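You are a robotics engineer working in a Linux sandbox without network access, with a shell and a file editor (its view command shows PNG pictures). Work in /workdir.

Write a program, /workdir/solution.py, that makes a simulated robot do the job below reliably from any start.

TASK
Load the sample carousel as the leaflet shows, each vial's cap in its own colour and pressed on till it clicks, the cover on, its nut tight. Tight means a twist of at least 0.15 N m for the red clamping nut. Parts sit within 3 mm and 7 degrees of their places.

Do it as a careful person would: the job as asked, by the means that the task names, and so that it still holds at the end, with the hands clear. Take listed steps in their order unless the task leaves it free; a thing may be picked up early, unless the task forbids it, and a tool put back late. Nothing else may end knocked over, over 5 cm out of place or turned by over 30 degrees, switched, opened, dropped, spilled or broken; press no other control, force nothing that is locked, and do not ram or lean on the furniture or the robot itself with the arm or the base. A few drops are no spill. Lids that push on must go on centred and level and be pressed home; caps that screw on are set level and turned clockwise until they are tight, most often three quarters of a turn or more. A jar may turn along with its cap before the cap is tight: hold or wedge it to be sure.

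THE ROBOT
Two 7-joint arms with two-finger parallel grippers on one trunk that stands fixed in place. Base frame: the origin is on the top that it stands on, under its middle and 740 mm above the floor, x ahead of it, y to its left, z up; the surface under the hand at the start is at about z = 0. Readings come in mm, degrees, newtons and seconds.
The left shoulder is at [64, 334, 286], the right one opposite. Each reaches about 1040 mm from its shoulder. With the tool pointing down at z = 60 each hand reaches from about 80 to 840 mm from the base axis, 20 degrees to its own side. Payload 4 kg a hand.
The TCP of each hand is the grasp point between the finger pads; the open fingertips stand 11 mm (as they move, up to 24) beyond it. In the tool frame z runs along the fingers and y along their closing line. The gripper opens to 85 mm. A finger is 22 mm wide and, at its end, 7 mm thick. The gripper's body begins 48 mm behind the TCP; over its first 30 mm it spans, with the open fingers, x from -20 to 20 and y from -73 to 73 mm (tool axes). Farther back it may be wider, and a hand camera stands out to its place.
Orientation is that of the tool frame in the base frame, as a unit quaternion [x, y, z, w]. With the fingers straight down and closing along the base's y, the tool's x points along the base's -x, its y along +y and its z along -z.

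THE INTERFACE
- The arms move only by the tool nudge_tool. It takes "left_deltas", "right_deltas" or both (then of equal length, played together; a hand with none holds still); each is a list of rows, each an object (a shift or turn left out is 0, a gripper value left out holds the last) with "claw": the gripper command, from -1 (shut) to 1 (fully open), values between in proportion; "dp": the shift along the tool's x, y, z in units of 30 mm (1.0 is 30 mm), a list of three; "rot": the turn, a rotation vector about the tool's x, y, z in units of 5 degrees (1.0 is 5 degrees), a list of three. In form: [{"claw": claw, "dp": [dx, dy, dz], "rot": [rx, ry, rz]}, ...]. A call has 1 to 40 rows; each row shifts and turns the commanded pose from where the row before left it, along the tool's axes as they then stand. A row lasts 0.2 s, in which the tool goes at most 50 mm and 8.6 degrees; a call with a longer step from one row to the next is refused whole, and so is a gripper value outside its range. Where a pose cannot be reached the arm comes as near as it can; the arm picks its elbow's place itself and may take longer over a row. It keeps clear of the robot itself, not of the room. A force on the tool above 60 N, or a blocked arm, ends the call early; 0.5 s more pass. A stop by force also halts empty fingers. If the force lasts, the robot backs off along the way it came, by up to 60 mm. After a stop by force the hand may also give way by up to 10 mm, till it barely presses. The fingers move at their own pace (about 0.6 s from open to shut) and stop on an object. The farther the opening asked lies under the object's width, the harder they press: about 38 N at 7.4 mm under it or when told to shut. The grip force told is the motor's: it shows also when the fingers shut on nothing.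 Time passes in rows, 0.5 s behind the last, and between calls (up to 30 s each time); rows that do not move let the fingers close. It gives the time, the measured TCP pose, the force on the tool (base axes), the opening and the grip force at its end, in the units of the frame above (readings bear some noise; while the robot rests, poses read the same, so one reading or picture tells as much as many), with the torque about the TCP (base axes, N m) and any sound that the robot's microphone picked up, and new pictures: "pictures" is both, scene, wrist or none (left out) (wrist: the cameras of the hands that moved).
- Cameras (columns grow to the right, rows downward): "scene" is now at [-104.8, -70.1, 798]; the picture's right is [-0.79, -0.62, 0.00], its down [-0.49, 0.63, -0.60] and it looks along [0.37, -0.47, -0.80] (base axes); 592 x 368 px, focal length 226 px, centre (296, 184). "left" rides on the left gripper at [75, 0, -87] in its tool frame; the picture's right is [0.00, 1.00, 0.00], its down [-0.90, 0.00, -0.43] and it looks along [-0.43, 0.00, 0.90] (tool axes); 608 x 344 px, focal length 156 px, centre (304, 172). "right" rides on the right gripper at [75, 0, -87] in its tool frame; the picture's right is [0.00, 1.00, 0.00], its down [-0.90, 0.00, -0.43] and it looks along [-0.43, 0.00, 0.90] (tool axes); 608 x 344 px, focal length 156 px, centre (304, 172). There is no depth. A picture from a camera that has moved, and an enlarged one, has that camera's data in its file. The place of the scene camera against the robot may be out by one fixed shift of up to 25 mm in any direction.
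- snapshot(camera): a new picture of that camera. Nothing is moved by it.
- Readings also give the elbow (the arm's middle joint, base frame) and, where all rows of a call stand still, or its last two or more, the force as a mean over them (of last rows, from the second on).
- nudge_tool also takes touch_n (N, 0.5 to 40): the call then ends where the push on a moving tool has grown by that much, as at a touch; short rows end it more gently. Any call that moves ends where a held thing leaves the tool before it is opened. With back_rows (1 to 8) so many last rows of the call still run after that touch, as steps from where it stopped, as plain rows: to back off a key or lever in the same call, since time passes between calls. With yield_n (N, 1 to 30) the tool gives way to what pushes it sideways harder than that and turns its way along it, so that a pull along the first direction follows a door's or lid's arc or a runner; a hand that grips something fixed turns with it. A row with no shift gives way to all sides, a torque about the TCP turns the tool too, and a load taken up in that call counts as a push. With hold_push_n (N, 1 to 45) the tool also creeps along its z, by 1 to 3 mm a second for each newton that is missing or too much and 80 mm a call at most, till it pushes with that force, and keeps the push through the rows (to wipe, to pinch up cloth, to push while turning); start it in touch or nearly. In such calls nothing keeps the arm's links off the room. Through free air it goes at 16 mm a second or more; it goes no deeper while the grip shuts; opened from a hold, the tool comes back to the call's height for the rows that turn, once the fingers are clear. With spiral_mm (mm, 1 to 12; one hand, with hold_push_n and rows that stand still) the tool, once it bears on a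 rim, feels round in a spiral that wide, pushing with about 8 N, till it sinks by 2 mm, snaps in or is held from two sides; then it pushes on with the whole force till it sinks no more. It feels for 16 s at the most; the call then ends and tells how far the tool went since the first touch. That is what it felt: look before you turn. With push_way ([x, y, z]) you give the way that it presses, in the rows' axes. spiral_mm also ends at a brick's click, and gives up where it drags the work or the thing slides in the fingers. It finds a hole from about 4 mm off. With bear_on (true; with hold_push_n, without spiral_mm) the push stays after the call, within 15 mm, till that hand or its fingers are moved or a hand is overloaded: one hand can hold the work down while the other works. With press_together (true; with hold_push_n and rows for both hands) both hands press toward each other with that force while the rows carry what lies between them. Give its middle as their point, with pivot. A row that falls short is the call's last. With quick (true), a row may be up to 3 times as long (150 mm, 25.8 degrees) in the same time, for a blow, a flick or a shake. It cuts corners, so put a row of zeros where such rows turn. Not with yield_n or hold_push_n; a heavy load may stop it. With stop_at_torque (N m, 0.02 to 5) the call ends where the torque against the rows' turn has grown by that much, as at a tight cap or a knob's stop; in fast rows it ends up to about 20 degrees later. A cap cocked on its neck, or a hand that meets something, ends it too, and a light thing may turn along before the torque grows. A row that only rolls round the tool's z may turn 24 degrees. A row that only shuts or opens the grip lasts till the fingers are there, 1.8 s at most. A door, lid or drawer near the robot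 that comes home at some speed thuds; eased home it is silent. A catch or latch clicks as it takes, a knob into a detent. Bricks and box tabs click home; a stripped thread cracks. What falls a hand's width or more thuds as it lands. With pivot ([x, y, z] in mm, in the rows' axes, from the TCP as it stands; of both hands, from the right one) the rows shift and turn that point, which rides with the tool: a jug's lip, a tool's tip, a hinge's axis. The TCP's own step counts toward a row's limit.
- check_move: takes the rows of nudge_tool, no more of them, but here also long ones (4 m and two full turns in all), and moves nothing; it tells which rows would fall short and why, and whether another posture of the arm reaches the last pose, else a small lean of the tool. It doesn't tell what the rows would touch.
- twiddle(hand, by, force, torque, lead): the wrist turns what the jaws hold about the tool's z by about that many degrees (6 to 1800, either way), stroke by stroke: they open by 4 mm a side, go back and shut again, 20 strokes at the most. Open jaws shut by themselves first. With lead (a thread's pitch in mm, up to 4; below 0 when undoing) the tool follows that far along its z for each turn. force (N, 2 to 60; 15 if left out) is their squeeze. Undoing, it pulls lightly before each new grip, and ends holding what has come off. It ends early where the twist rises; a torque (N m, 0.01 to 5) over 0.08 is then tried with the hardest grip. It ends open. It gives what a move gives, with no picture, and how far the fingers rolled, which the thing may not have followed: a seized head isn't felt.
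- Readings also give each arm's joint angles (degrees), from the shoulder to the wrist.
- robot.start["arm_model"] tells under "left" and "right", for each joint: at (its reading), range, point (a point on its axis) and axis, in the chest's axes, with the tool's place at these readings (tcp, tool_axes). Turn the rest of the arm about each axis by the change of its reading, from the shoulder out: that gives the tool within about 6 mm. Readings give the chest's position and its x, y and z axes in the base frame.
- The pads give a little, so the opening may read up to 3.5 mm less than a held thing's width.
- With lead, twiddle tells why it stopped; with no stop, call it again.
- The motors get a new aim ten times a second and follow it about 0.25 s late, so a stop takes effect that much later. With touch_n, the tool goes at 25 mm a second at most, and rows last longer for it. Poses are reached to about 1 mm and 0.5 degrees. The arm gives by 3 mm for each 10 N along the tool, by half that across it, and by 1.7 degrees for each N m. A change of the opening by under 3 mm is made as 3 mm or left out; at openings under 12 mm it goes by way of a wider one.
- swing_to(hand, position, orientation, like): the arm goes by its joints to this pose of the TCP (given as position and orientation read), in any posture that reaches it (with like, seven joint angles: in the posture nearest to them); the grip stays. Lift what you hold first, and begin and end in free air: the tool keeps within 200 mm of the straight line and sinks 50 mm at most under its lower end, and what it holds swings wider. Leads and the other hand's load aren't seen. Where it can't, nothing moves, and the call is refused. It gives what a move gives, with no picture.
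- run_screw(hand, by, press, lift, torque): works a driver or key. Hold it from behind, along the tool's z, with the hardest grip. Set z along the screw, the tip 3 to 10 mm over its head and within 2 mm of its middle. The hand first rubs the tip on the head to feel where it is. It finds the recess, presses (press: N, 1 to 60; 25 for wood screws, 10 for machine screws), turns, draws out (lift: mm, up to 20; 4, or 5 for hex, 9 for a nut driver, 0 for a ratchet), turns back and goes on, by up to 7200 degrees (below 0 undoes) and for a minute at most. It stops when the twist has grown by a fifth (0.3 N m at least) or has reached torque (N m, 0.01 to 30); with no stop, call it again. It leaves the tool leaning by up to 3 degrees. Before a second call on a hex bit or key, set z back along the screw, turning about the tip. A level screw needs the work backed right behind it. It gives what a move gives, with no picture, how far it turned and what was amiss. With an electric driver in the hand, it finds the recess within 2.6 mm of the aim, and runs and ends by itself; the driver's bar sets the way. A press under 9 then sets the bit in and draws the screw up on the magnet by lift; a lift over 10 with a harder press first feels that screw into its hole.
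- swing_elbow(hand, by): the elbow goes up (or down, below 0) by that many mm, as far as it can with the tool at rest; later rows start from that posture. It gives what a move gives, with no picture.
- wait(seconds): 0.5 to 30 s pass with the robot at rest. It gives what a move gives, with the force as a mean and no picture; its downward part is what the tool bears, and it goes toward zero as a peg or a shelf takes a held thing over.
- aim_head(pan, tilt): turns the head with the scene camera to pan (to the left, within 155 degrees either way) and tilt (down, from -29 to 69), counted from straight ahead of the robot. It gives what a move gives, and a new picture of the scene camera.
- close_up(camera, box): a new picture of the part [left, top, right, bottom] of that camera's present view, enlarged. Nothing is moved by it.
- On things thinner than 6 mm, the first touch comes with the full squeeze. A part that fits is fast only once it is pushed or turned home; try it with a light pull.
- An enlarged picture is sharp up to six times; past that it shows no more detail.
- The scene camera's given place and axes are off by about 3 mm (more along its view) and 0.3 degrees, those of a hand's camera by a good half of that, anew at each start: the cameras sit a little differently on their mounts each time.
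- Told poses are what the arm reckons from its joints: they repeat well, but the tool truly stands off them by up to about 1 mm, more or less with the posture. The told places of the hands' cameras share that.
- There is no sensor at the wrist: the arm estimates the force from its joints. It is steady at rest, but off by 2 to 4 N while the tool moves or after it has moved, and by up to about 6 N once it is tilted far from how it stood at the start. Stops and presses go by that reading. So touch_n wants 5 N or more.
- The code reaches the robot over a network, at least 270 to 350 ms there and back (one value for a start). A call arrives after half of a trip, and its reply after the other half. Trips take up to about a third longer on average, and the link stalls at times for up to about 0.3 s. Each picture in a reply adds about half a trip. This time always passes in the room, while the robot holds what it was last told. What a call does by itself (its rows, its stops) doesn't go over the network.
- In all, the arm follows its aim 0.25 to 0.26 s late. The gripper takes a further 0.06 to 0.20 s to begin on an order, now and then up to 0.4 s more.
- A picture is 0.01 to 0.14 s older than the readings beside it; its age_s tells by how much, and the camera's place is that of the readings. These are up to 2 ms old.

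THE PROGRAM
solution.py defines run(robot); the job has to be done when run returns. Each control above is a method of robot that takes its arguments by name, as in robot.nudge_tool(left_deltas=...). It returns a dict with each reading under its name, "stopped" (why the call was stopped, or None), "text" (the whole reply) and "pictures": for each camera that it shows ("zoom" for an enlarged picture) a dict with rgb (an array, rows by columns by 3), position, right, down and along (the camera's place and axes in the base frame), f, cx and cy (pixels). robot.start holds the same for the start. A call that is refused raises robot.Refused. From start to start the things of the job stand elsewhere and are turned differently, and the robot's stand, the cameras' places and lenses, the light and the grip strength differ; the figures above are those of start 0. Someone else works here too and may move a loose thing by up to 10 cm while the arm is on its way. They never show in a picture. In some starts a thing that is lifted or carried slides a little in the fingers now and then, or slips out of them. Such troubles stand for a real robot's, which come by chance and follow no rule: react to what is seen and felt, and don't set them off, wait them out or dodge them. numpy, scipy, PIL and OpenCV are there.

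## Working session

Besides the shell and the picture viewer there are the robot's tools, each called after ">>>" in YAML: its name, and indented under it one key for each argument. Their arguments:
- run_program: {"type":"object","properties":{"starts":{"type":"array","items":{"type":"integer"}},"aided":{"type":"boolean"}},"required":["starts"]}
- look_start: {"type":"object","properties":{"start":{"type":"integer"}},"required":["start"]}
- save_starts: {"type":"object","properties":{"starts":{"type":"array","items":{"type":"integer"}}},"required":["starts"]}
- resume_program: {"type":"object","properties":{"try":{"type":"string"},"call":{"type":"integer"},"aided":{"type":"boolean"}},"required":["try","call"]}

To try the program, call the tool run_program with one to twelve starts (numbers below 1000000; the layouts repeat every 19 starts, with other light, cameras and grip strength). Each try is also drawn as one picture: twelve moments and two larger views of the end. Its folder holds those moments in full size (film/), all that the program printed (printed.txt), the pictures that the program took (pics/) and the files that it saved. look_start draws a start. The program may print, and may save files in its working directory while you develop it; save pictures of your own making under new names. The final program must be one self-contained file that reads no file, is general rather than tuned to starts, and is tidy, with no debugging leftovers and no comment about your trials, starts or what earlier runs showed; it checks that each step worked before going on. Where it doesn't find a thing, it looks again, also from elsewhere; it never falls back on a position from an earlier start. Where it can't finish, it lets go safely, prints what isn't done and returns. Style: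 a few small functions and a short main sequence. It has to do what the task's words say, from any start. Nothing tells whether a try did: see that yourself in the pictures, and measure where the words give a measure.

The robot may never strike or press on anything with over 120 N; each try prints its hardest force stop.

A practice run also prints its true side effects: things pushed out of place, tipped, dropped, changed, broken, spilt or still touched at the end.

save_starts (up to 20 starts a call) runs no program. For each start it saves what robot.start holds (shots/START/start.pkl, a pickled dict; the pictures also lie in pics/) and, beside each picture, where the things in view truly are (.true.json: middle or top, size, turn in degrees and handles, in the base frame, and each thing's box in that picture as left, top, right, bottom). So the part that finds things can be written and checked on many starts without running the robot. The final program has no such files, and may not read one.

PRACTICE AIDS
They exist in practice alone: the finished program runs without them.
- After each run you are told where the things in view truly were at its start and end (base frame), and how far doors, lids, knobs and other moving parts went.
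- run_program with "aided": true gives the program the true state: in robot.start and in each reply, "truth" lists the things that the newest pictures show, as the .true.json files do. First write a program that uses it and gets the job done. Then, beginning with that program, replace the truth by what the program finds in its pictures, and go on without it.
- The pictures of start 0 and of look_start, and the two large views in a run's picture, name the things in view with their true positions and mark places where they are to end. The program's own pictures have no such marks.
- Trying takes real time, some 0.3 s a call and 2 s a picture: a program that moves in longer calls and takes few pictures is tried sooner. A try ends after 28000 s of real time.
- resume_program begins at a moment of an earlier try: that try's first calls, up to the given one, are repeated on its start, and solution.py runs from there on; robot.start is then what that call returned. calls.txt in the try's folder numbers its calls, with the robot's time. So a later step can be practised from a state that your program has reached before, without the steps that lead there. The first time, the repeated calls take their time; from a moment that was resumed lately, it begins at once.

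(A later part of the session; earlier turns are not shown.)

```bash
cd /workdir && cat src/f_handle.py src/g_job.py
```

```text
# ---------------------------------------------------------------- gripping and setting down

# What it is worth to keep none, one or more of the room's margins.
WORTH = (-np.inf, 0.3, 1.4, 2.3, 2.8, 3.0)
CHANCE = np.random.default_rng(0)


def go_to_best(work, room, options):
    """Goes over the (cost, tool pose, hand points, ...) option that keeps most room for its cost, and returns it."""
    queue, failed = [(option[0] - WORTH[-1], i, False, option) for i, option in enumerate(options)], []
    heapify(queue)
    while queue and len(failed) < 15:
        _, i, rated, option = heappop(queue)
        cost, tool, cloud, *_ = option
        if not rated:
            if within_reach(tool) and within_reach(raised(tool, 70)) and (margin := room.margin(apply(tool, cloud))):
                heappush(queue, (cost + strain(tool) - WORTH[margin], i, True, option))
        elif not any(alike(tool, other, 50, 14) for other in failed):
            NOTE("choose", cost, room.margin(apply(tool, cloud)), split(tool), len(failed))  #dev
            if work.arm.can_reach(raised(tool, 70), tool) and work.travel(tool):
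                return option
            failed.append(tool)
    return None


def detours(kind, pitch):
    """How many times a thing that is held at this pitch has to be set down before it can go to its place."""
    limits = [(-21, 15), (-52, 52)] if kind.name == "vial" else [(-39, 39), (-58, 58)]
    return sum(not low < pitch < high for low, high in [*limits, (-142, 142)])


def grasps(part):
    """The ways to grip a part, as (cost, tool pose, hand points, opening)."""
    kind, axis = part.kind, part.pose[:3, 2]
    width, tip = 2 * kind.radius, fingertip(2 * kind.radius)
    clouds = {opening: hand(opening, width) for opening in (width + 10, width + 5.5)}
    middle = pose(part.pose[:3, 3], tipping(axis)) @ pose(UP * np.mean(kind.grip), (0, 0, bearing(axis)))
    line = UP * (np.arange(*kind.grip, 0.5) - np.mean(kind.grip))[:, None]
    for turn, pitch in product(range(0, 360, 15), range(-180, 180, 6)):
        frame = spin(turn) @ pose(turn=(0, pitch, 0)) @ DOWNWARD
        lean, skew = tilt(-(middle @ frame)[:3, 2]), abs((middle @ frame)[2, 1])
        if lean > 50 or skew > 0.5:
            continue
        label_hidden = kind.name == "vial" and 15 < pitch < 55
        effort = min(abs(pitch), 45) / 17 + 2 * (detours(kind, pitch) + label_hidden + skew) + (lean / 45) ** 2
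        for past, side in product((6, 4.5, 3, 1.5, 0, -1.5), (0, -5, 5)):
            grasp = frame @ pose((side, 0, past - tip))
            touching = apply(np.linalg.inv(grasp), line)
            length = 0.5 * ((abs(touching[:, 0]) < 10) & (touching[:, 2] < tip)).sum()
            on_disc = kind is COVER and apply(grasp, [(-11, 0, tip), (11, 0, tip)])[:, 2].min() < -7.5
            if length >= 4 and not on_disc:
                cost = effort + abs(side) / 20 + 4 * max(0, 1 - length / 13) ** 1.5
                for opening, cloud in clouds.items():
                    yield cost + (width + 10 - opening) / 5, middle @ grasp, cloud, opening


def pitch_of(held):
    """By how much the held thing's axis is turned from the fingers' own, about their closing line."""
    return np.degrees(np.arctan2(held.pose[0, 2], -held.pose[2, 2]))


def pitched(held, pitch):
    """The held thing set square between the fingers, at this pitch."""
    return replace(held, pose=pose(held.middle * (1, 0, 1), (0, 180 - pitch, 0)) @ pose(-UP * held.kind.height / 2))


def holding(held, place, yaw, slant=0):
    """The tool pose at this yaw that has the held thing resting on the place, at this slant from upright."""
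    tool = upright((0, 0, 0), yaw) @ pose(turn=(0, pitch_of(held) - np.copysign(slant, pitch_of(held)), 0))
    thing = held.moved(tool)
    return pose(place - np.array([*thing.middle[:2], thing.lowest])) @ tool


def letting_go(kind):
    """Points all over the hand as it lets go of a thing of this kind."""
    return hand(2 * kind.radius + 7, 2 * kind.radius)


def candidates(work, kind, colour):
    """The loose things of this kind and colour: first any on the carousel, then the upright and sure ones."""
    name = Thing(kind, colour, None).name

    def rank(thing):
        return distance(thing.pose, work.carousel.pose) > 85, tilt(thing.pose[:3, 2]) / 200 - thing.score

    return sorted((thing for thing in work.loose if thing.name == name), key=rank)


def go_to_part(work, kind, colour):
    """Goes over a thing of this kind and colour, and returns it with the tool pose and the opening to grip it."""
    for again in (False, True):
        if again:
            work.search(kind)
        for part in candidates(work, kind, colour):
            if option := go_to_best(work, work.room(without=part), grasps(part)):
                return part, option[1], option[3]
    why = "cannot be gripped where it lies" if candidates(work, kind, colour) else "was not found"
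    raise Trouble(f"the {Thing(kind, colour, None).name} {why}")


def pick(work, kind, colour):
    """Takes up a thing of this kind and colour, after a last look that it is still there."""
    arm = work.arm
    part, tool, opening = go_to_part(work, kind, colour)
    arm.grip(opening)
    work.loose.remove(part)
    work.doubt = part
    view = work.clear_view(np.vstack([ring(part.middle + z * UP, part.kind.radius + 22) for z in (-15, 15)]))
    seen = fit(part, [view], SHIFTED, 4)
    NOTE("hover", part.name, part.middle, tilt(part.pose[:3, 2]), seen.score, seen.middle - part.middle)  #dev
    SHOW(view, seen, part, "hover")  #dev
    if seen.score < 0.3 or distance(seen.pose, part.pose) > 4:
        raise Trouble(f"the {part.name} is not where it was")
    tool = pose(seen.middle - part.middle) @ tool
    arm.move(pose(16 * (UP - tool[2, 1] * tool[:3, 1])) @ tool, tool, touch_n=8)
    if distance(arm.pose, tool) > 2.5:
        raise Trouble(f"the fingers met something on their way to the {part.name}")
    arm.grip(0)
    NOTE("gripped", arm.opening, arm.reply["right_finger_force"], arm.pose[:3, 3] - tool[:3, 3])  #dev
    if abs(arm.opening - 2 * kind.radius + 0.5) > 2.5:
        raise Trouble(f"the {part.name} is not rightly between the fingers")
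    held = replace(seen, kind=kind).moved(np.linalg.inv(arm.pose))
    work.held, work.doubt = pitched(held, pitch_of(held)), None
    arm.move(raised(arm.aim, 25), step=10)
    look_in_hand(work)


def look_in_hand(work):
    """Measures how the thing sits between the fingers."""
    arm, held = work.arm, work.held
    if work.lost_hold():
        raise Trouble(f"the {held.name} has slipped out of the fingers")
    view = work.view(apply(arm.pose, held.points[::7] + (held.points[::7] - held.middle) / 2))
    view.told = np.linalg.inv(arm.pose) @ view.told
    seen = fit(held, [view], GRIPPED, 3)
    if seen.score < 0.6:
        slides = [pose(held.middle + (0, 0, z), (0, turn, 0)) @ pose(-held.middle)
                  for z, turn in product((-16, -8, 0, 8), (-25, 0, 25))]
        seen = best_of(map(held.moved, slides), [view], (8, 0.1, 4, 0.1, 20, 0.1), 6, seen.score + 0.2) or seen
    NOTE("in hand", held.name, seen.score, seen.middle, seen.middle - held.middle, pitch_of(seen))  #dev
    SHOW(view, seen, held, "hand")  #dev
    if seen.score < 0.3:
        raise Trouble(f"the {held.name} is not seen in the hand")
    work.held = seen


def release(work):
    """Opens the fingers, takes them up, and returns the thing as it was left."""
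    arm, thing = work.arm, work.held.moved(work.arm.pose)
    arm.grip(2 * thing.kind.radius + 7)
    work.held = None
    arm.rise(32)
    return thing


def resting_places(work, room, slant, gap):
    """The ways to put the held thing on the bench at this slant, best where it can then be gripped with a lean.

    The costs vary by chance, so that another try takes another spot.
    """
    held, cloud = work.held, letting_go(work.held.kind)
    free = 4 * ndimage.distance_transform_edt(room.maps[::4, ::4, 0] == 0) - held.points[:, 1].max()
    spots = [(spot, np.linalg.norm(spot - work.arm.pose[:3, 3]) / 400 + 12 / space + CHANCE.uniform(0, 0.4))
             for spot, space in zip(AREA[::6, ::6].reshape(-1, 3), free[::6, ::6].flat)
             if space > 20 and 260 < np.linalg.norm((spot - SHOULDER)[:2]) < 660 and work.possible(spot)]
    for yaw in range(0, 360, 20):
        tool = holding(held, gap * UP, yaw, slant)
        after = holding(pitched(held, 45 - slant), 10 * UP, yaw + 180 * (pitch_of(held) > 0), slant)
        both = np.vstack([cloud, apply(np.linalg.inv(tool) @ after, cloud)])
        for spot, cost in spots:
            yield cost + 6, pose(spot) @ tool, cloud
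            if slant and within_reach(pose(spot) @ after):
                yield cost + strain(pose(spot) @ after), pose(spot) @ tool, both


def set_down(work):
    """Puts the held thing on a free spot: upright if the hand can lean that far, else a quarter turn nearer to it."""
    arm, held, room = work.arm, work.held, work.room()
    gaps = {slant: max(0, 2.5 - apply(holding(held, 0 * UP, 0, slant), letting_go(held.kind))[:, 2].min())
            for slant in (0, 90, 180)}
    slant = min(gaps, key=lambda slant: gaps[slant] + slant / 10)
    option = go_to_best(work, room, resting_places(work, room, slant, gaps[slant]))
    if not option:
        raise Trouble(f"there is no free spot for the {held.name}")
    arm.move(raised(option[1], -25), touch_n=6)
    NOTE("set down", slant, gaps[slant], bool(arm.reply["stopped"]), arm.pose[:3, 3] - option[1][:3, 3])  #dev
    if not arm.reply["stopped"] or distance(arm.pose, option[1]) > 15:
        raise Trouble(f"the {held.name} has not come down on the bench")
    thing = release(work)
    work.loose.append(settled(replace(thing, pose=raised(thing.pose, -thing.lowest))))


def go_to_seat(work, seat):
    """Takes the held thing over its seat, a point in the carousel's frame, and returns the hand's yaw if it can."""
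    if detours(work.held.kind, pitch_of(work.held)):
        return None
    place, middle, cloud = apply(work.carousel.pose, seat), work.carousel.pose[:3, 3], letting_go(work.held.kind)
    tools = {yaw: holding(work.held, place, yaw) for yaw in range(0, 360, 6)}
    options = [(np.linalg.norm((apply(tool, CAMERA[:3, 3]) - middle)[:2]) / 100, tool, cloud, yaw)
               for yaw, tool in tools.items()]
    option = go_to_best(work, work.room(), options)
    return option and option[3]


def fetch(work, kind, colour, seat):
    """Brings a thing over its seat and returns the hand's yaw; sets it down and grips anew as often as that takes."""
    for _ in range(6):
        if not work.held:
            pick(work, kind, colour)
        yaw = go_to_seat(work, seat)
        if yaw is None:
            set_down(work)
        elif work.track_carousel():
            return yaw
        else:
            work.search(CAROUSEL)
    raise Trouble(f"the {Thing(kind, colour, None).name} could not be brought to its place")


def let_go(work):
    """After a step that failed: gets the hand clear and empty."""
    arm = work.arm
    arm.aim = arm.pose
    if work.held and work.lost_hold():
        work.doubt, work.held = work.held.moved(arm.pose), None
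    if work.held:
        set_down(work)
    else:
        arm.grip(max(arm.opening + 6, 30) if arm.reply["right_finger_force"] > 5 else arm.opening)
        arm.rise(30)


# ---------------------------------------------------------------- the steps of the job

# By how much a thing's aim is shifted, try after try, as long as it meets a rim.
NUDGES = np.vstack([np.zeros((2, 3)), 0.9 * toward(np.arange(5) * 144), 1.6 * toward(np.arange(7) * 154)])


def put_on(work, kind, colour, seat, entry, deep_enough, measure):
    """Fetches a thing and lowers it onto its seat; measure tells from near by where that is.

    The thing's underside meets the hole or the pin at the height of entry, and is in once it is deep enough.
    The aim allows for the hand's drift away from the shoulder as it sinks.
    """
    arm, yaw = work.arm, None
    for nudge in NUDGES:
        yaw = fetch(work, kind, colour, seat) if yaw is None else yaw
        planned = holding(work.held, apply(work.carousel.pose, seat), yaw)
        arm.move(raised(planned, entry + 10 - seat[2]), step=20, touch_n=6)
        look_in_hand(work)
        drift = 0.45 * toward(split(planned)[1])
        tool = holding(work.held, measure(work, seat) + nudge - drift, yaw)
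        NUDGE(tool)  #dev
        if distance(tool, planned) > 5:
            yaw = None
            continue
        arm.approach(tool, entry + 5.5 - seat[2], entry + 3 - seat[2])
        NOTE("  above", arm.pose[:2, 3] - tool[:2, 3])  #dev
        arm.rise(tool[2, 3] - arm.aim[2, 3] - 6, step=3, touch_n=6)
        NOTE("lower", kind.name, bool(arm.reply["stopped"]), arm.pose[:3, 3] - tool[:3, 3], work.held.moved(arm.pose).lowest, arm.heard)  #dev
        if kind is CAP:
            look_in_hand(work)
        if work.lost_hold():
            raise Trouble(f"the {work.held.name} has slipped out of the fingers")
        thing = work.held.moved(arm.pose)
        if thing.lowest < deep_enough and tilt(thing.pose[:3, 2]) < 6:
            return
        arm.rise(8)
    raise Trouble(f"the {work.held.name} does not go into its place")


def by_carousel(work, seat):
    """Where a point of the carousel is, by a new look."""
    if not work.track_carousel():
        work.doubt = work.doubt or work.carousel
        raise Trouble("the carousel is not where it was")
    return apply(work.carousel.pose, seat)


def by_vial(work, seat):
    """Where a cap's seat is, by a new look at the vial under it."""
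    below = min(work.loaded, key=lambda thing: np.linalg.norm(thing.middle - seat))
    vial = seen_in_place(work, SUNK_VIAL, below.colour, below.pose[:3, 3], (0.7, 0.7, 0.01, 0.01, 0.01, 0.01))
    return vial.pose[:3, 3] + seat - below.pose[:3, 3] if vial.score > 0.4 else by_carousel(work, seat)


def seen_in_place(work, kind, colour, seat, slack):
    """The thing as a new look shows it at its seat."""
    expected = Thing(kind, colour, pose(apply(work.carousel.pose, seat)))
    view = work.clear_view(np.vstack([ring(expected.middle + z * UP, kind.radius + 15) for z in (-20, 20)]))
    seen = fit(expected, [view], slack, 3)
    NOTE("in place", seen.name, seen.score, (np.linalg.inv(work.carousel.pose) @ seen.pose)[:3, 3] - seat, tilt(seen.pose[:3, 2]))  #dev
    SHOW(view, seen, expected, "place")  #dev
    return seen


def accept(work, kind, colour, seat):
    work.loaded.append(Thing(kind, colour, pose(seat)))
    work.doubt = None


def load_vial(work, number):
    seat, colour = CAROUSEL.holes[number] + CAROUSEL.floor * UP, COLOURS[number]
    put_on(work, VIAL, colour, seat, CAROUSEL.top, 16, by_carousel)
    work.doubt = release(work)
    by_carousel(work, seat)
    if seen_in_place(work, SUNK_VIAL, colour, seat, SEATED).score < 0.25:
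        raise Trouble(f"the {colour} vial does not stand in its hole")
    accept(work, VIAL, colour, seat)


def press_cap(work, cap):
    """Presses a cap home with the shut fingertips."""
    arm = work.arm
    top = upright([*cap.middle[:2], CAROUSEL.capped + CAP.height + fingertip(0)], split(arm.aim)[6])
    arm.move(raised(top, 25))
    arm.grip(0)
    arm.approach(top, 10, 7)
    arm.rise(-10, step=3, touch_n=6)
    arm.play([{}] * 8, hold_push_n=30)
    NOTE("press again", arm.reply["stopped"], arm.heard, arm.pose[:3, 3] - top[:3, 3], arm.reply["right_force"])  #dev
    arm.rise(42)
    arm.grip(40)


def cap_vial(work, number):
    arm, colour = work.arm, COLOURS[number]
    seat = CAROUSEL.holes[number] + CAROUSEL.capped * UP
    arm.heard = ""
    put_on(work, CAP, colour, seat, CAROUSEL.floor + VIAL.height, 49.5, by_vial)
    if "snap" not in arm.heard:
        arm.rise(-14, step=3)
        NOTE("press", arm.reply["stopped"], arm.heard, work.held.moved(arm.pose).lowest, arm.reply["right_force"])  #dev
        arm.rise(7)
    work.doubt = release(work)
    cap = seen_in_place(work, CAP, colour, seat, (1, 1, 3, 3, 3, 3))
    if "snap" not in arm.heard and cap.score > 0.5 and tilt(cap.pose[:3, 2]) < 6:
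        press_cap(work, cap)
        cap = seen_in_place(work, CAP, colour, seat, (1, 1, 3, 3, 3, 3))
    if "snap" not in arm.heard or cap.score < 0.3:
        raise Trouble(f"the {colour} cap has not clicked home")
    accept(work, CAP, colour, seat)


def fit_cover(work):
    seat = CAROUSEL.covered * UP
    for cover in candidates(work, COVER, None):
        work.inspect(cover)
    put_on(work, COVER, None, seat, 88, 56, by_carousel)
    work.doubt = release(work)
    by_carousel(work, seat)
    if seen_in_place(work, COVER, None, seat, SEATED).score < 0.4:
        raise Trouble("the cover does not sit on the post")
    accept(work, COVER, None, seat)


def start_nut(work):
    seat = (CAROUSEL.tip - 2) * UP
    put_on(work, NUT, "red", seat, CAROUSEL.tip, CAROUSEL.tip + 2, by_carousel)
    work.doubt = release(work)
    if seen_in_place(work, NUT, "red", seat, (1, 1, 3, 3, 3, 3)).score < 0.4:
        raise Trouble("the nut does not sit on the pin")
    accept(work, NUT, "red", seat)


def look_at_nut(work):
    """Goes over the nut with the wrist wound back, and returns the nut as seen from there."""
    middle = work.carousel.pose[:3, 3]
    work.arm.rise(max(0, 147 - work.arm.aim[2, 3]))
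    work.travel(upright(middle + 147 * UP, bearing(middle - SHOULDER) + 300))
    by_carousel(work, 0 * UP)
    nut = seen_in_place(work, NUT, "red", CAROUSEL.clamped * UP, (0.7, 0.7, 6, 1, 1, 1))
    if nut.score < 0.5:
        work.doubt = work.loaded.pop()
        raise Trouble("the nut is not on the pin")
    return nut


def turn_nut(work):
    """Turns the nut by one stroke, pressing it so that the carousel stays put, and returns the twist at its end.

    The torque reading drifts while the arm moves, so the twist is taken as its drop when the fingers open.
    """
    arm = work.arm
    grip = work.carousel.pose[:3, 3] + (CAROUSEL.clamped + 1 + fingertip(31)) * UP
    arm.approach(upright(grip, split(arm.aim)[6]), 6, 2, 0)
    arm.grip(0)
    if abs(arm.opening - 2 * NUT.radius) > 2:
        raise Trouble("the nut is not rightly between the fingers")
    start = split(arm.pose)[6]  #dev
    arm.play([{}] * 3 + [{"rot": [0, 0, 2]}] * 22, hold_push_n=11, stop_at_torque=0.25)
    NOTE("stroke", start - split(arm.pose)[6], bool(arm.reply["stopped"]), arm.pose[:3, 3] - grip)  #dev
    arm.play([{"rot": [0, 0, 1.5]}] * 3, hold_push_n=11)
    wound = arm.reply["right_ft_torque"][2]
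    arm.grip(46)
    arm.aim = arm.pose
    NOTE("   feel", [wound, arm.reply["right_ft_torque"][2]], wound - arm.reply["right_ft_torque"][2], arm.pose[2, 3] - grip[2])  #dev
    return wound - arm.reply["right_ft_torque"][2]


def fit_nut(work):
    if work.loaded[-1].kind is not NUT:
        start_nut(work)
    work.arm.grip(46)
    look_at_nut(work)
    for _ in range(20):
        tight = turn_nut(work) > TIGHT
        if look_at_nut(work).lowest < CAROUSEL.clamped + 2 and tight:
            return
    raise Trouble("the nut does not get tight")


def attempt(work, step, *arguments):
    """Does a step and tells whether it worked; where it fails, clears the hand, looks again and tries anew."""
    for again in range(5):
        CHECK(work, step, arguments)  #dev
        try:
            if again:
                let_go(work)
            if work.doubt:
                work.search(work.doubt.kind)
            step(work, *arguments)
            return True
        except (Trouble, work.arm.robot.Refused) as trouble:
            print(f"Trouble: {trouble}.")
            NOTE("TROUBLE", trouble)  #dev
    return False


def run(robot):
    holes = list(enumerate(COLOURS))
    steps = [("finding the parts", Workplace.explore),
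             *((f"{colour} vial into hole {i + 1}", load_vial, i) for i, colour in holes),
             *((f"{colour} cap onto vial {i + 1}", cap_vial, i) for i, colour in holes),
             ("cover onto the post", fit_cover), ("nut on and tight", fit_nut)]
    robot = WRAP(robot)  #dev
    robot.nudge_tool(left_deltas=[{"dp": [0, 1, -0.3]}] * 5)
    work = Workplace(robot)
    START(work, steps)  #dev
    while steps and attempt(work, *steps[0][1:]):
        steps.pop(0)
    if steps:
        print("Not done:", "; ".join(step[0] for step in steps))
        with suppress(Trouble, robot.Refused):
            let_go(work)
    work.arm.rise(100, step=30)
    END(work)  #dev
```

```bash
cd /workdir && cat dev/hooks.py dev/st.py dev/build.py dev/ed.py dev/fits.py dev/plan.py
```

```text
import time as _time, pickle as _pickle
np.set_printoptions(suppress=True, precision=2, linewidth=250)
_S = {}
def _f(x):
    if isinstance(x, (float, np.floating)): return f'{x:.2f}'
    if isinstance(x, np.ndarray): return '(' + ' '.join(f'{v:.1f}' for v in x.ravel()) + ')'
    if isinstance(x, (list, tuple)): return '[' + ' '.join(map(_f, x)) + ']'
    return str(x)
def NOTE(*a):
    w = _S.get('work'); print(f"{w.arm.reply['time_s']:.0f}s c{_S.get('calls', 0)}" if w else '', *map(_f, a), file=open('log.txt', 'a'))
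def WRAP(robot):
    class Proxy:
        start, Refused = robot.start, robot.Refused
        def __getattr__(self, name):
            def call(**k):
                if 'left_deltas' in k and _S.get('resume'): return
                _S['calls'] = _S.get('calls', 0) + 1; r = getattr(robot, name)(**k)
                if name == 'nudge_tool':
                    j = r['right_joint angles']; odd = [k for k in r if 'reach' in k]
                    if r['right_elbow'][2] < 330 or abs(j[2]) > 120 or j[1] < 0 or odd or r.get('heard') not in (None, 'snap') or r['stopped'] and 'as was asked' not in r['stopped']: NOTE('   arm', np.array(j), 'elbow', r['right_elbow'][2], 'reach' if odd else '', r.get('heard'), str(r['stopped'])[:110])
                if 'truth' in r: _S['truth'] = r['truth']
                if name == 'close_up': _S['rgb'] = r['pictures']['zoom']['rgb']
                if name == 'snapshot': _S['rgb'] = r['pictures'][k['camera']]['rgb']
                return r
            return call
    return Proxy()
def START(work, steps):
    _S['work'] = work; _S['steps'] = steps
    if _S.get('resume'): RESUME(work, steps)
def KEEP(work, view):
    view.rgb = _S['rgb']
def SHOW(view, thing, prior=None, what=None):
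    im = view.rgb.copy(); im[np.isnan(view.shades[..., 0])] //= 2
    for l in thing.kind.outline(apply(np.linalg.inv(thing.pose), view.pose[:3, 3])):
        for u, w in view.pixels(apply(thing.pose, l)):
            if abs(u) < 1e4 and abs(w) < 1e4: cv2.circle(im, (int(u + .5), int(w + .5)), 1, (255, 0, 255), -1)
    cv2.putText(im, f"c{_S['calls']} {thing.name} {thing.score:.2f}", (4, 16), 0, .55, (255, 255, 0), 1)
    cv2.imwrite(f"fit{_S['calls']:04d}.jpg", im[..., ::-1])
    _pickle.dump(dict(jpg=cv2.imencode('.png', view.rgb)[1], f=view.f, centre=view.centre, told=view.told, offset=view.camera.offset, bench=view.camera.bench, mask=np.packbits(np.isnan(view.shades[..., 0])), seen=_dump(thing), prior=_dump(prior), what=what), open(f"fit{_S['calls']:04d}.pkl", 'wb'))

def NUDGE(tool):
    if 'nudge' in _S: _S['nudge'](tool)
_KINDS = lambda: {k: v for k, v in globals().items() if isinstance(v, (Kind, Carousel, Tray))}
def _dump(t): return t and ([k for k, v in _KINDS().items() if v is t.kind][0], t.colour, t.pose, t.score)
def _load(d): return d and Thing(_KINDS()[d[0]], *d[1:])
def CHECK(work, step, arguments):
    NOTE('=====', step.__name__, *arguments)
    _pickle.dump(dict(offset=work.camera.offset, bench=work.camera.bench, ground=work.ground[::4, ::4], carousel=_dump(work.carousel), tray=_dump(work.tray), held=_dump(work.held), doubt=_dump(work.doubt),
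        loose=list(map(_dump, work.loose)), loaded=list(map(_dump, work.loaded)), left=len(_S['steps']), calls=_S.get('calls', 1)), open(f"state{_S.get('calls', 1):04d}.pkl", 'wb'))
def RESUME(work, steps):
    d = _pickle.load(open(_S['resume'], 'rb')); _S['calls'] = d['calls']
    work.camera.offset, work.camera.bench, work.ground = d['offset'], d['bench'], d['ground'].repeat(4, 0).repeat(4, 1)
    for k in ('carousel', 'tray', 'held', 'doubt'): setattr(work, k, _load(d[k]))
    work.loose, work.loaded = list(map(_load, d['loose'])), list(map(_load, d['loaded']))
    del steps[:len(steps) - d['left']]
    if 'only' in _S: del steps[_S['only']:]
def END(work):
    NOTE('END')
"""short statistics of runs: python dev/st.py 024"""
import sys,glob,re,numpy as np
for d in sorted(glob.glob(f'/workdir/runs/{sys.argv[1]}_*'),key=lambda d:int(d.split('start')[-1])):
    L=open(d+'/log.txt').read().splitlines(); T=' '.join(L)
    def sc(p): v=[float(x) for l in L for x in re.findall(p,l)]; return f'{min(v):.2f}' if v else '-'
    tries={}; cur=None
    for l in L:
        if '=====' in l: cur=l.split('===== ')[1]
        if ' lower ' in l: tries[cur]=tries.get(cur,0)+1
    print(d.split('/')[-1],L[-1].split()[:2],'grip',re.findall(r'gripped \S+ (\d+)',T)[:1],'retries',{k.replace('load_vial ','v').replace('cap_vial ','c'):v for k,v in tries.items() if v>1},
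      'elbow',sc(r'elbow (\S+)'),'setdown',T.count('set down'),'again',T.count('press again'),'min hover',sc(r'hover .*\) \S+ (\S+) \('),'hand',sc(r'in hand [a-z ]+ (\d\S+)'),'place',sc(r'in place [a-z ]+ (\d\S+)'),'track',sc(r'track (\S+)'),'feel',re.findall(r'feel \[\S[^\]]*\] (\S+)',T))
    for l in L:
        if 'TROUBLE' in l or '   arm' in l and ('thud' in l or 'reach' in l or 'stopped' in l and 'torque' not in l):
            n=globals().get('n'+d,0); globals()['n'+d]=n+1
            if n<8: print('     ',re.sub(r'\([-\d. ]+\) elbow','',l)[:140])
import sys,glob
s=''.join(open(f).read() for f in sorted(glob.glob('/workdir/src/*.py')))
if 'final' in sys.argv: s=''.join(l for l in s.splitlines(True) if not l.rstrip().endswith('#dev'))
else: s+=open('/workdir/dev/hooks.py').read()+''.join(open(f).read() for f in sys.argv[1:])
compile(s,'s','exec'); open('/workdir/solution.py','w').write(s); print(s.count('\n'),'lines')
def sub(f,a,b,n=1):
    f='/workdir/'+(f if '/' in f else 'src/'+{'a':'a_base','b':'b_see','c':'c_find','d':'d_room','e':'e_look','f':'f_handle','g':'g_job'}[f]+'.py')
    s=open(f).read(); assert s.count(a)>=1,(f,a); open(f,'w').write(s.replace(a,b,n))
def block(f,a,b,new):
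    f='/workdir/src/'+{'a':'a_base','b':'b_see','c':'c_find','d':'d_room','e':'e_look','f':'f_handle','g':'g_job'}[f]+'.py'
    s=open(f).read(); i=s.index(a); j=s.index(b,i+1) if b else len(s); open(f,'w').write(s[:i]+new+s[j:])
exec(open('/workdir/dev/lib.py').read())
def loadfit(path):
    d=pickle.load(open(path,'rb')); rgb=cv2.imdecode(d['jpg'],1)
    cam=Camera(d['offset'],d['bench']); T=d['told']
    v=View(dict(rgb=rgb,f=d['f'],cx=d['centre'][0]+.5,cy=d['centre'][1]+.5,right=T[:3,0],down=T[:3,1],along=T[:3,2],position=T[:3,3]),cam); v.rgb=rgb
    m=np.unpackbits(d['mask'])[:rgb.shape[0]*rgb.shape[1]].reshape(rgb.shape[:2]).astype(bool); v.shades[m]=np.nan
    L=lambda t: t and Thing(globals()[t[0]],*t[1:])
    return v,L(d['seen']),L(d['prior']),d['what']
def state(path):
    d=pickle.load(open(path,'rb')); L=lambda t: t and Thing(globals()[t[0]],*t[1:])
    w=Workplace.__new__(Workplace); w.camera=Camera(d['offset'],d['bench']); w.ground=d['ground'].repeat(4,0).repeat(4,1)
    for k in ('carousel','tray','held','doubt'): setattr(w,k,L(d[k]))
    w.loose,w.loaded=list(map(L,d['loose'])),list(map(L,d['loaded'])); return w
exec(open('/workdir/dev/fits.py').read())
import time
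def NOTE(*a): print("    ",*a[1:],joints(join(a[3])).round())
class FakeArm:
    opening=30
    def can_reach(s,*g): return True
def sim(path,kind,colour):
    w=state('runs/'+path+'.pkl'); w.ground[w.ground==255]=12; w.arm=FakeArm(); w.arm.pose=upright((400,-450,100),180)
    def travel(t): w.arm.pose=t; return True
    w.travel=travel; print(path)
    for it in range(5):
        t0=time.time(); part,tool,op=go_to_part(w,kind,colour); w.loose.remove(part); held=replace(part,kind=kind).moved(np.linalg.inv(tool)); w.held=held=pitched(held,pitch_of(held))
        print('  pick',part.middle,round(tilt(part.pose[:3,2])),'pitch',round(pitch_of(held)),held.middle,round(time.time()-t0,1))
        if not detours(kind,pitch_of(held)): break
        t0=time.time(); room=w.room()
        gaps = {slant: max(0, 2.5 - apply(holding(held, 0 * UP, 0, slant), letting_go(held.kind))[:, 2].min()) for slant in (0, 90, 180)}
        slant = min(gaps, key=lambda slant: gaps[slant] + slant / 10)
        o=go_to_best(w,room,resting_places(w,room,slant,gaps[slant])); th=held.moved(o[1]); w.loose.append(settled(replace(th,pose=raised(th.pose,-th.lowest))))
        print('  down',slant,gaps,th.middle,round(time.time()-t0,1))
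if __name__=='__main__':
  sim('025_start68/state0098',VIAL,'blue'); sim('025_start70/state0205',VIAL,'orange'); sim('025_start63/state0143',VIAL,'green'); sim('024_start13/state0097',VIAL,'blue'); sim('025_start72/state0097',VIAL,'blue')
```

```bash
cd /workdir && python dev/build.py && python -c "print([ (s,s%19) for s in (81,82,87,89,91,100,101,106,108,110)])"
```

```text
1435 lines
[(81, 5), (82, 6), (87, 11), (89, 13), (91, 15), (100, 5), (101, 6), (106, 11), (108, 13), (110, 15)]
```

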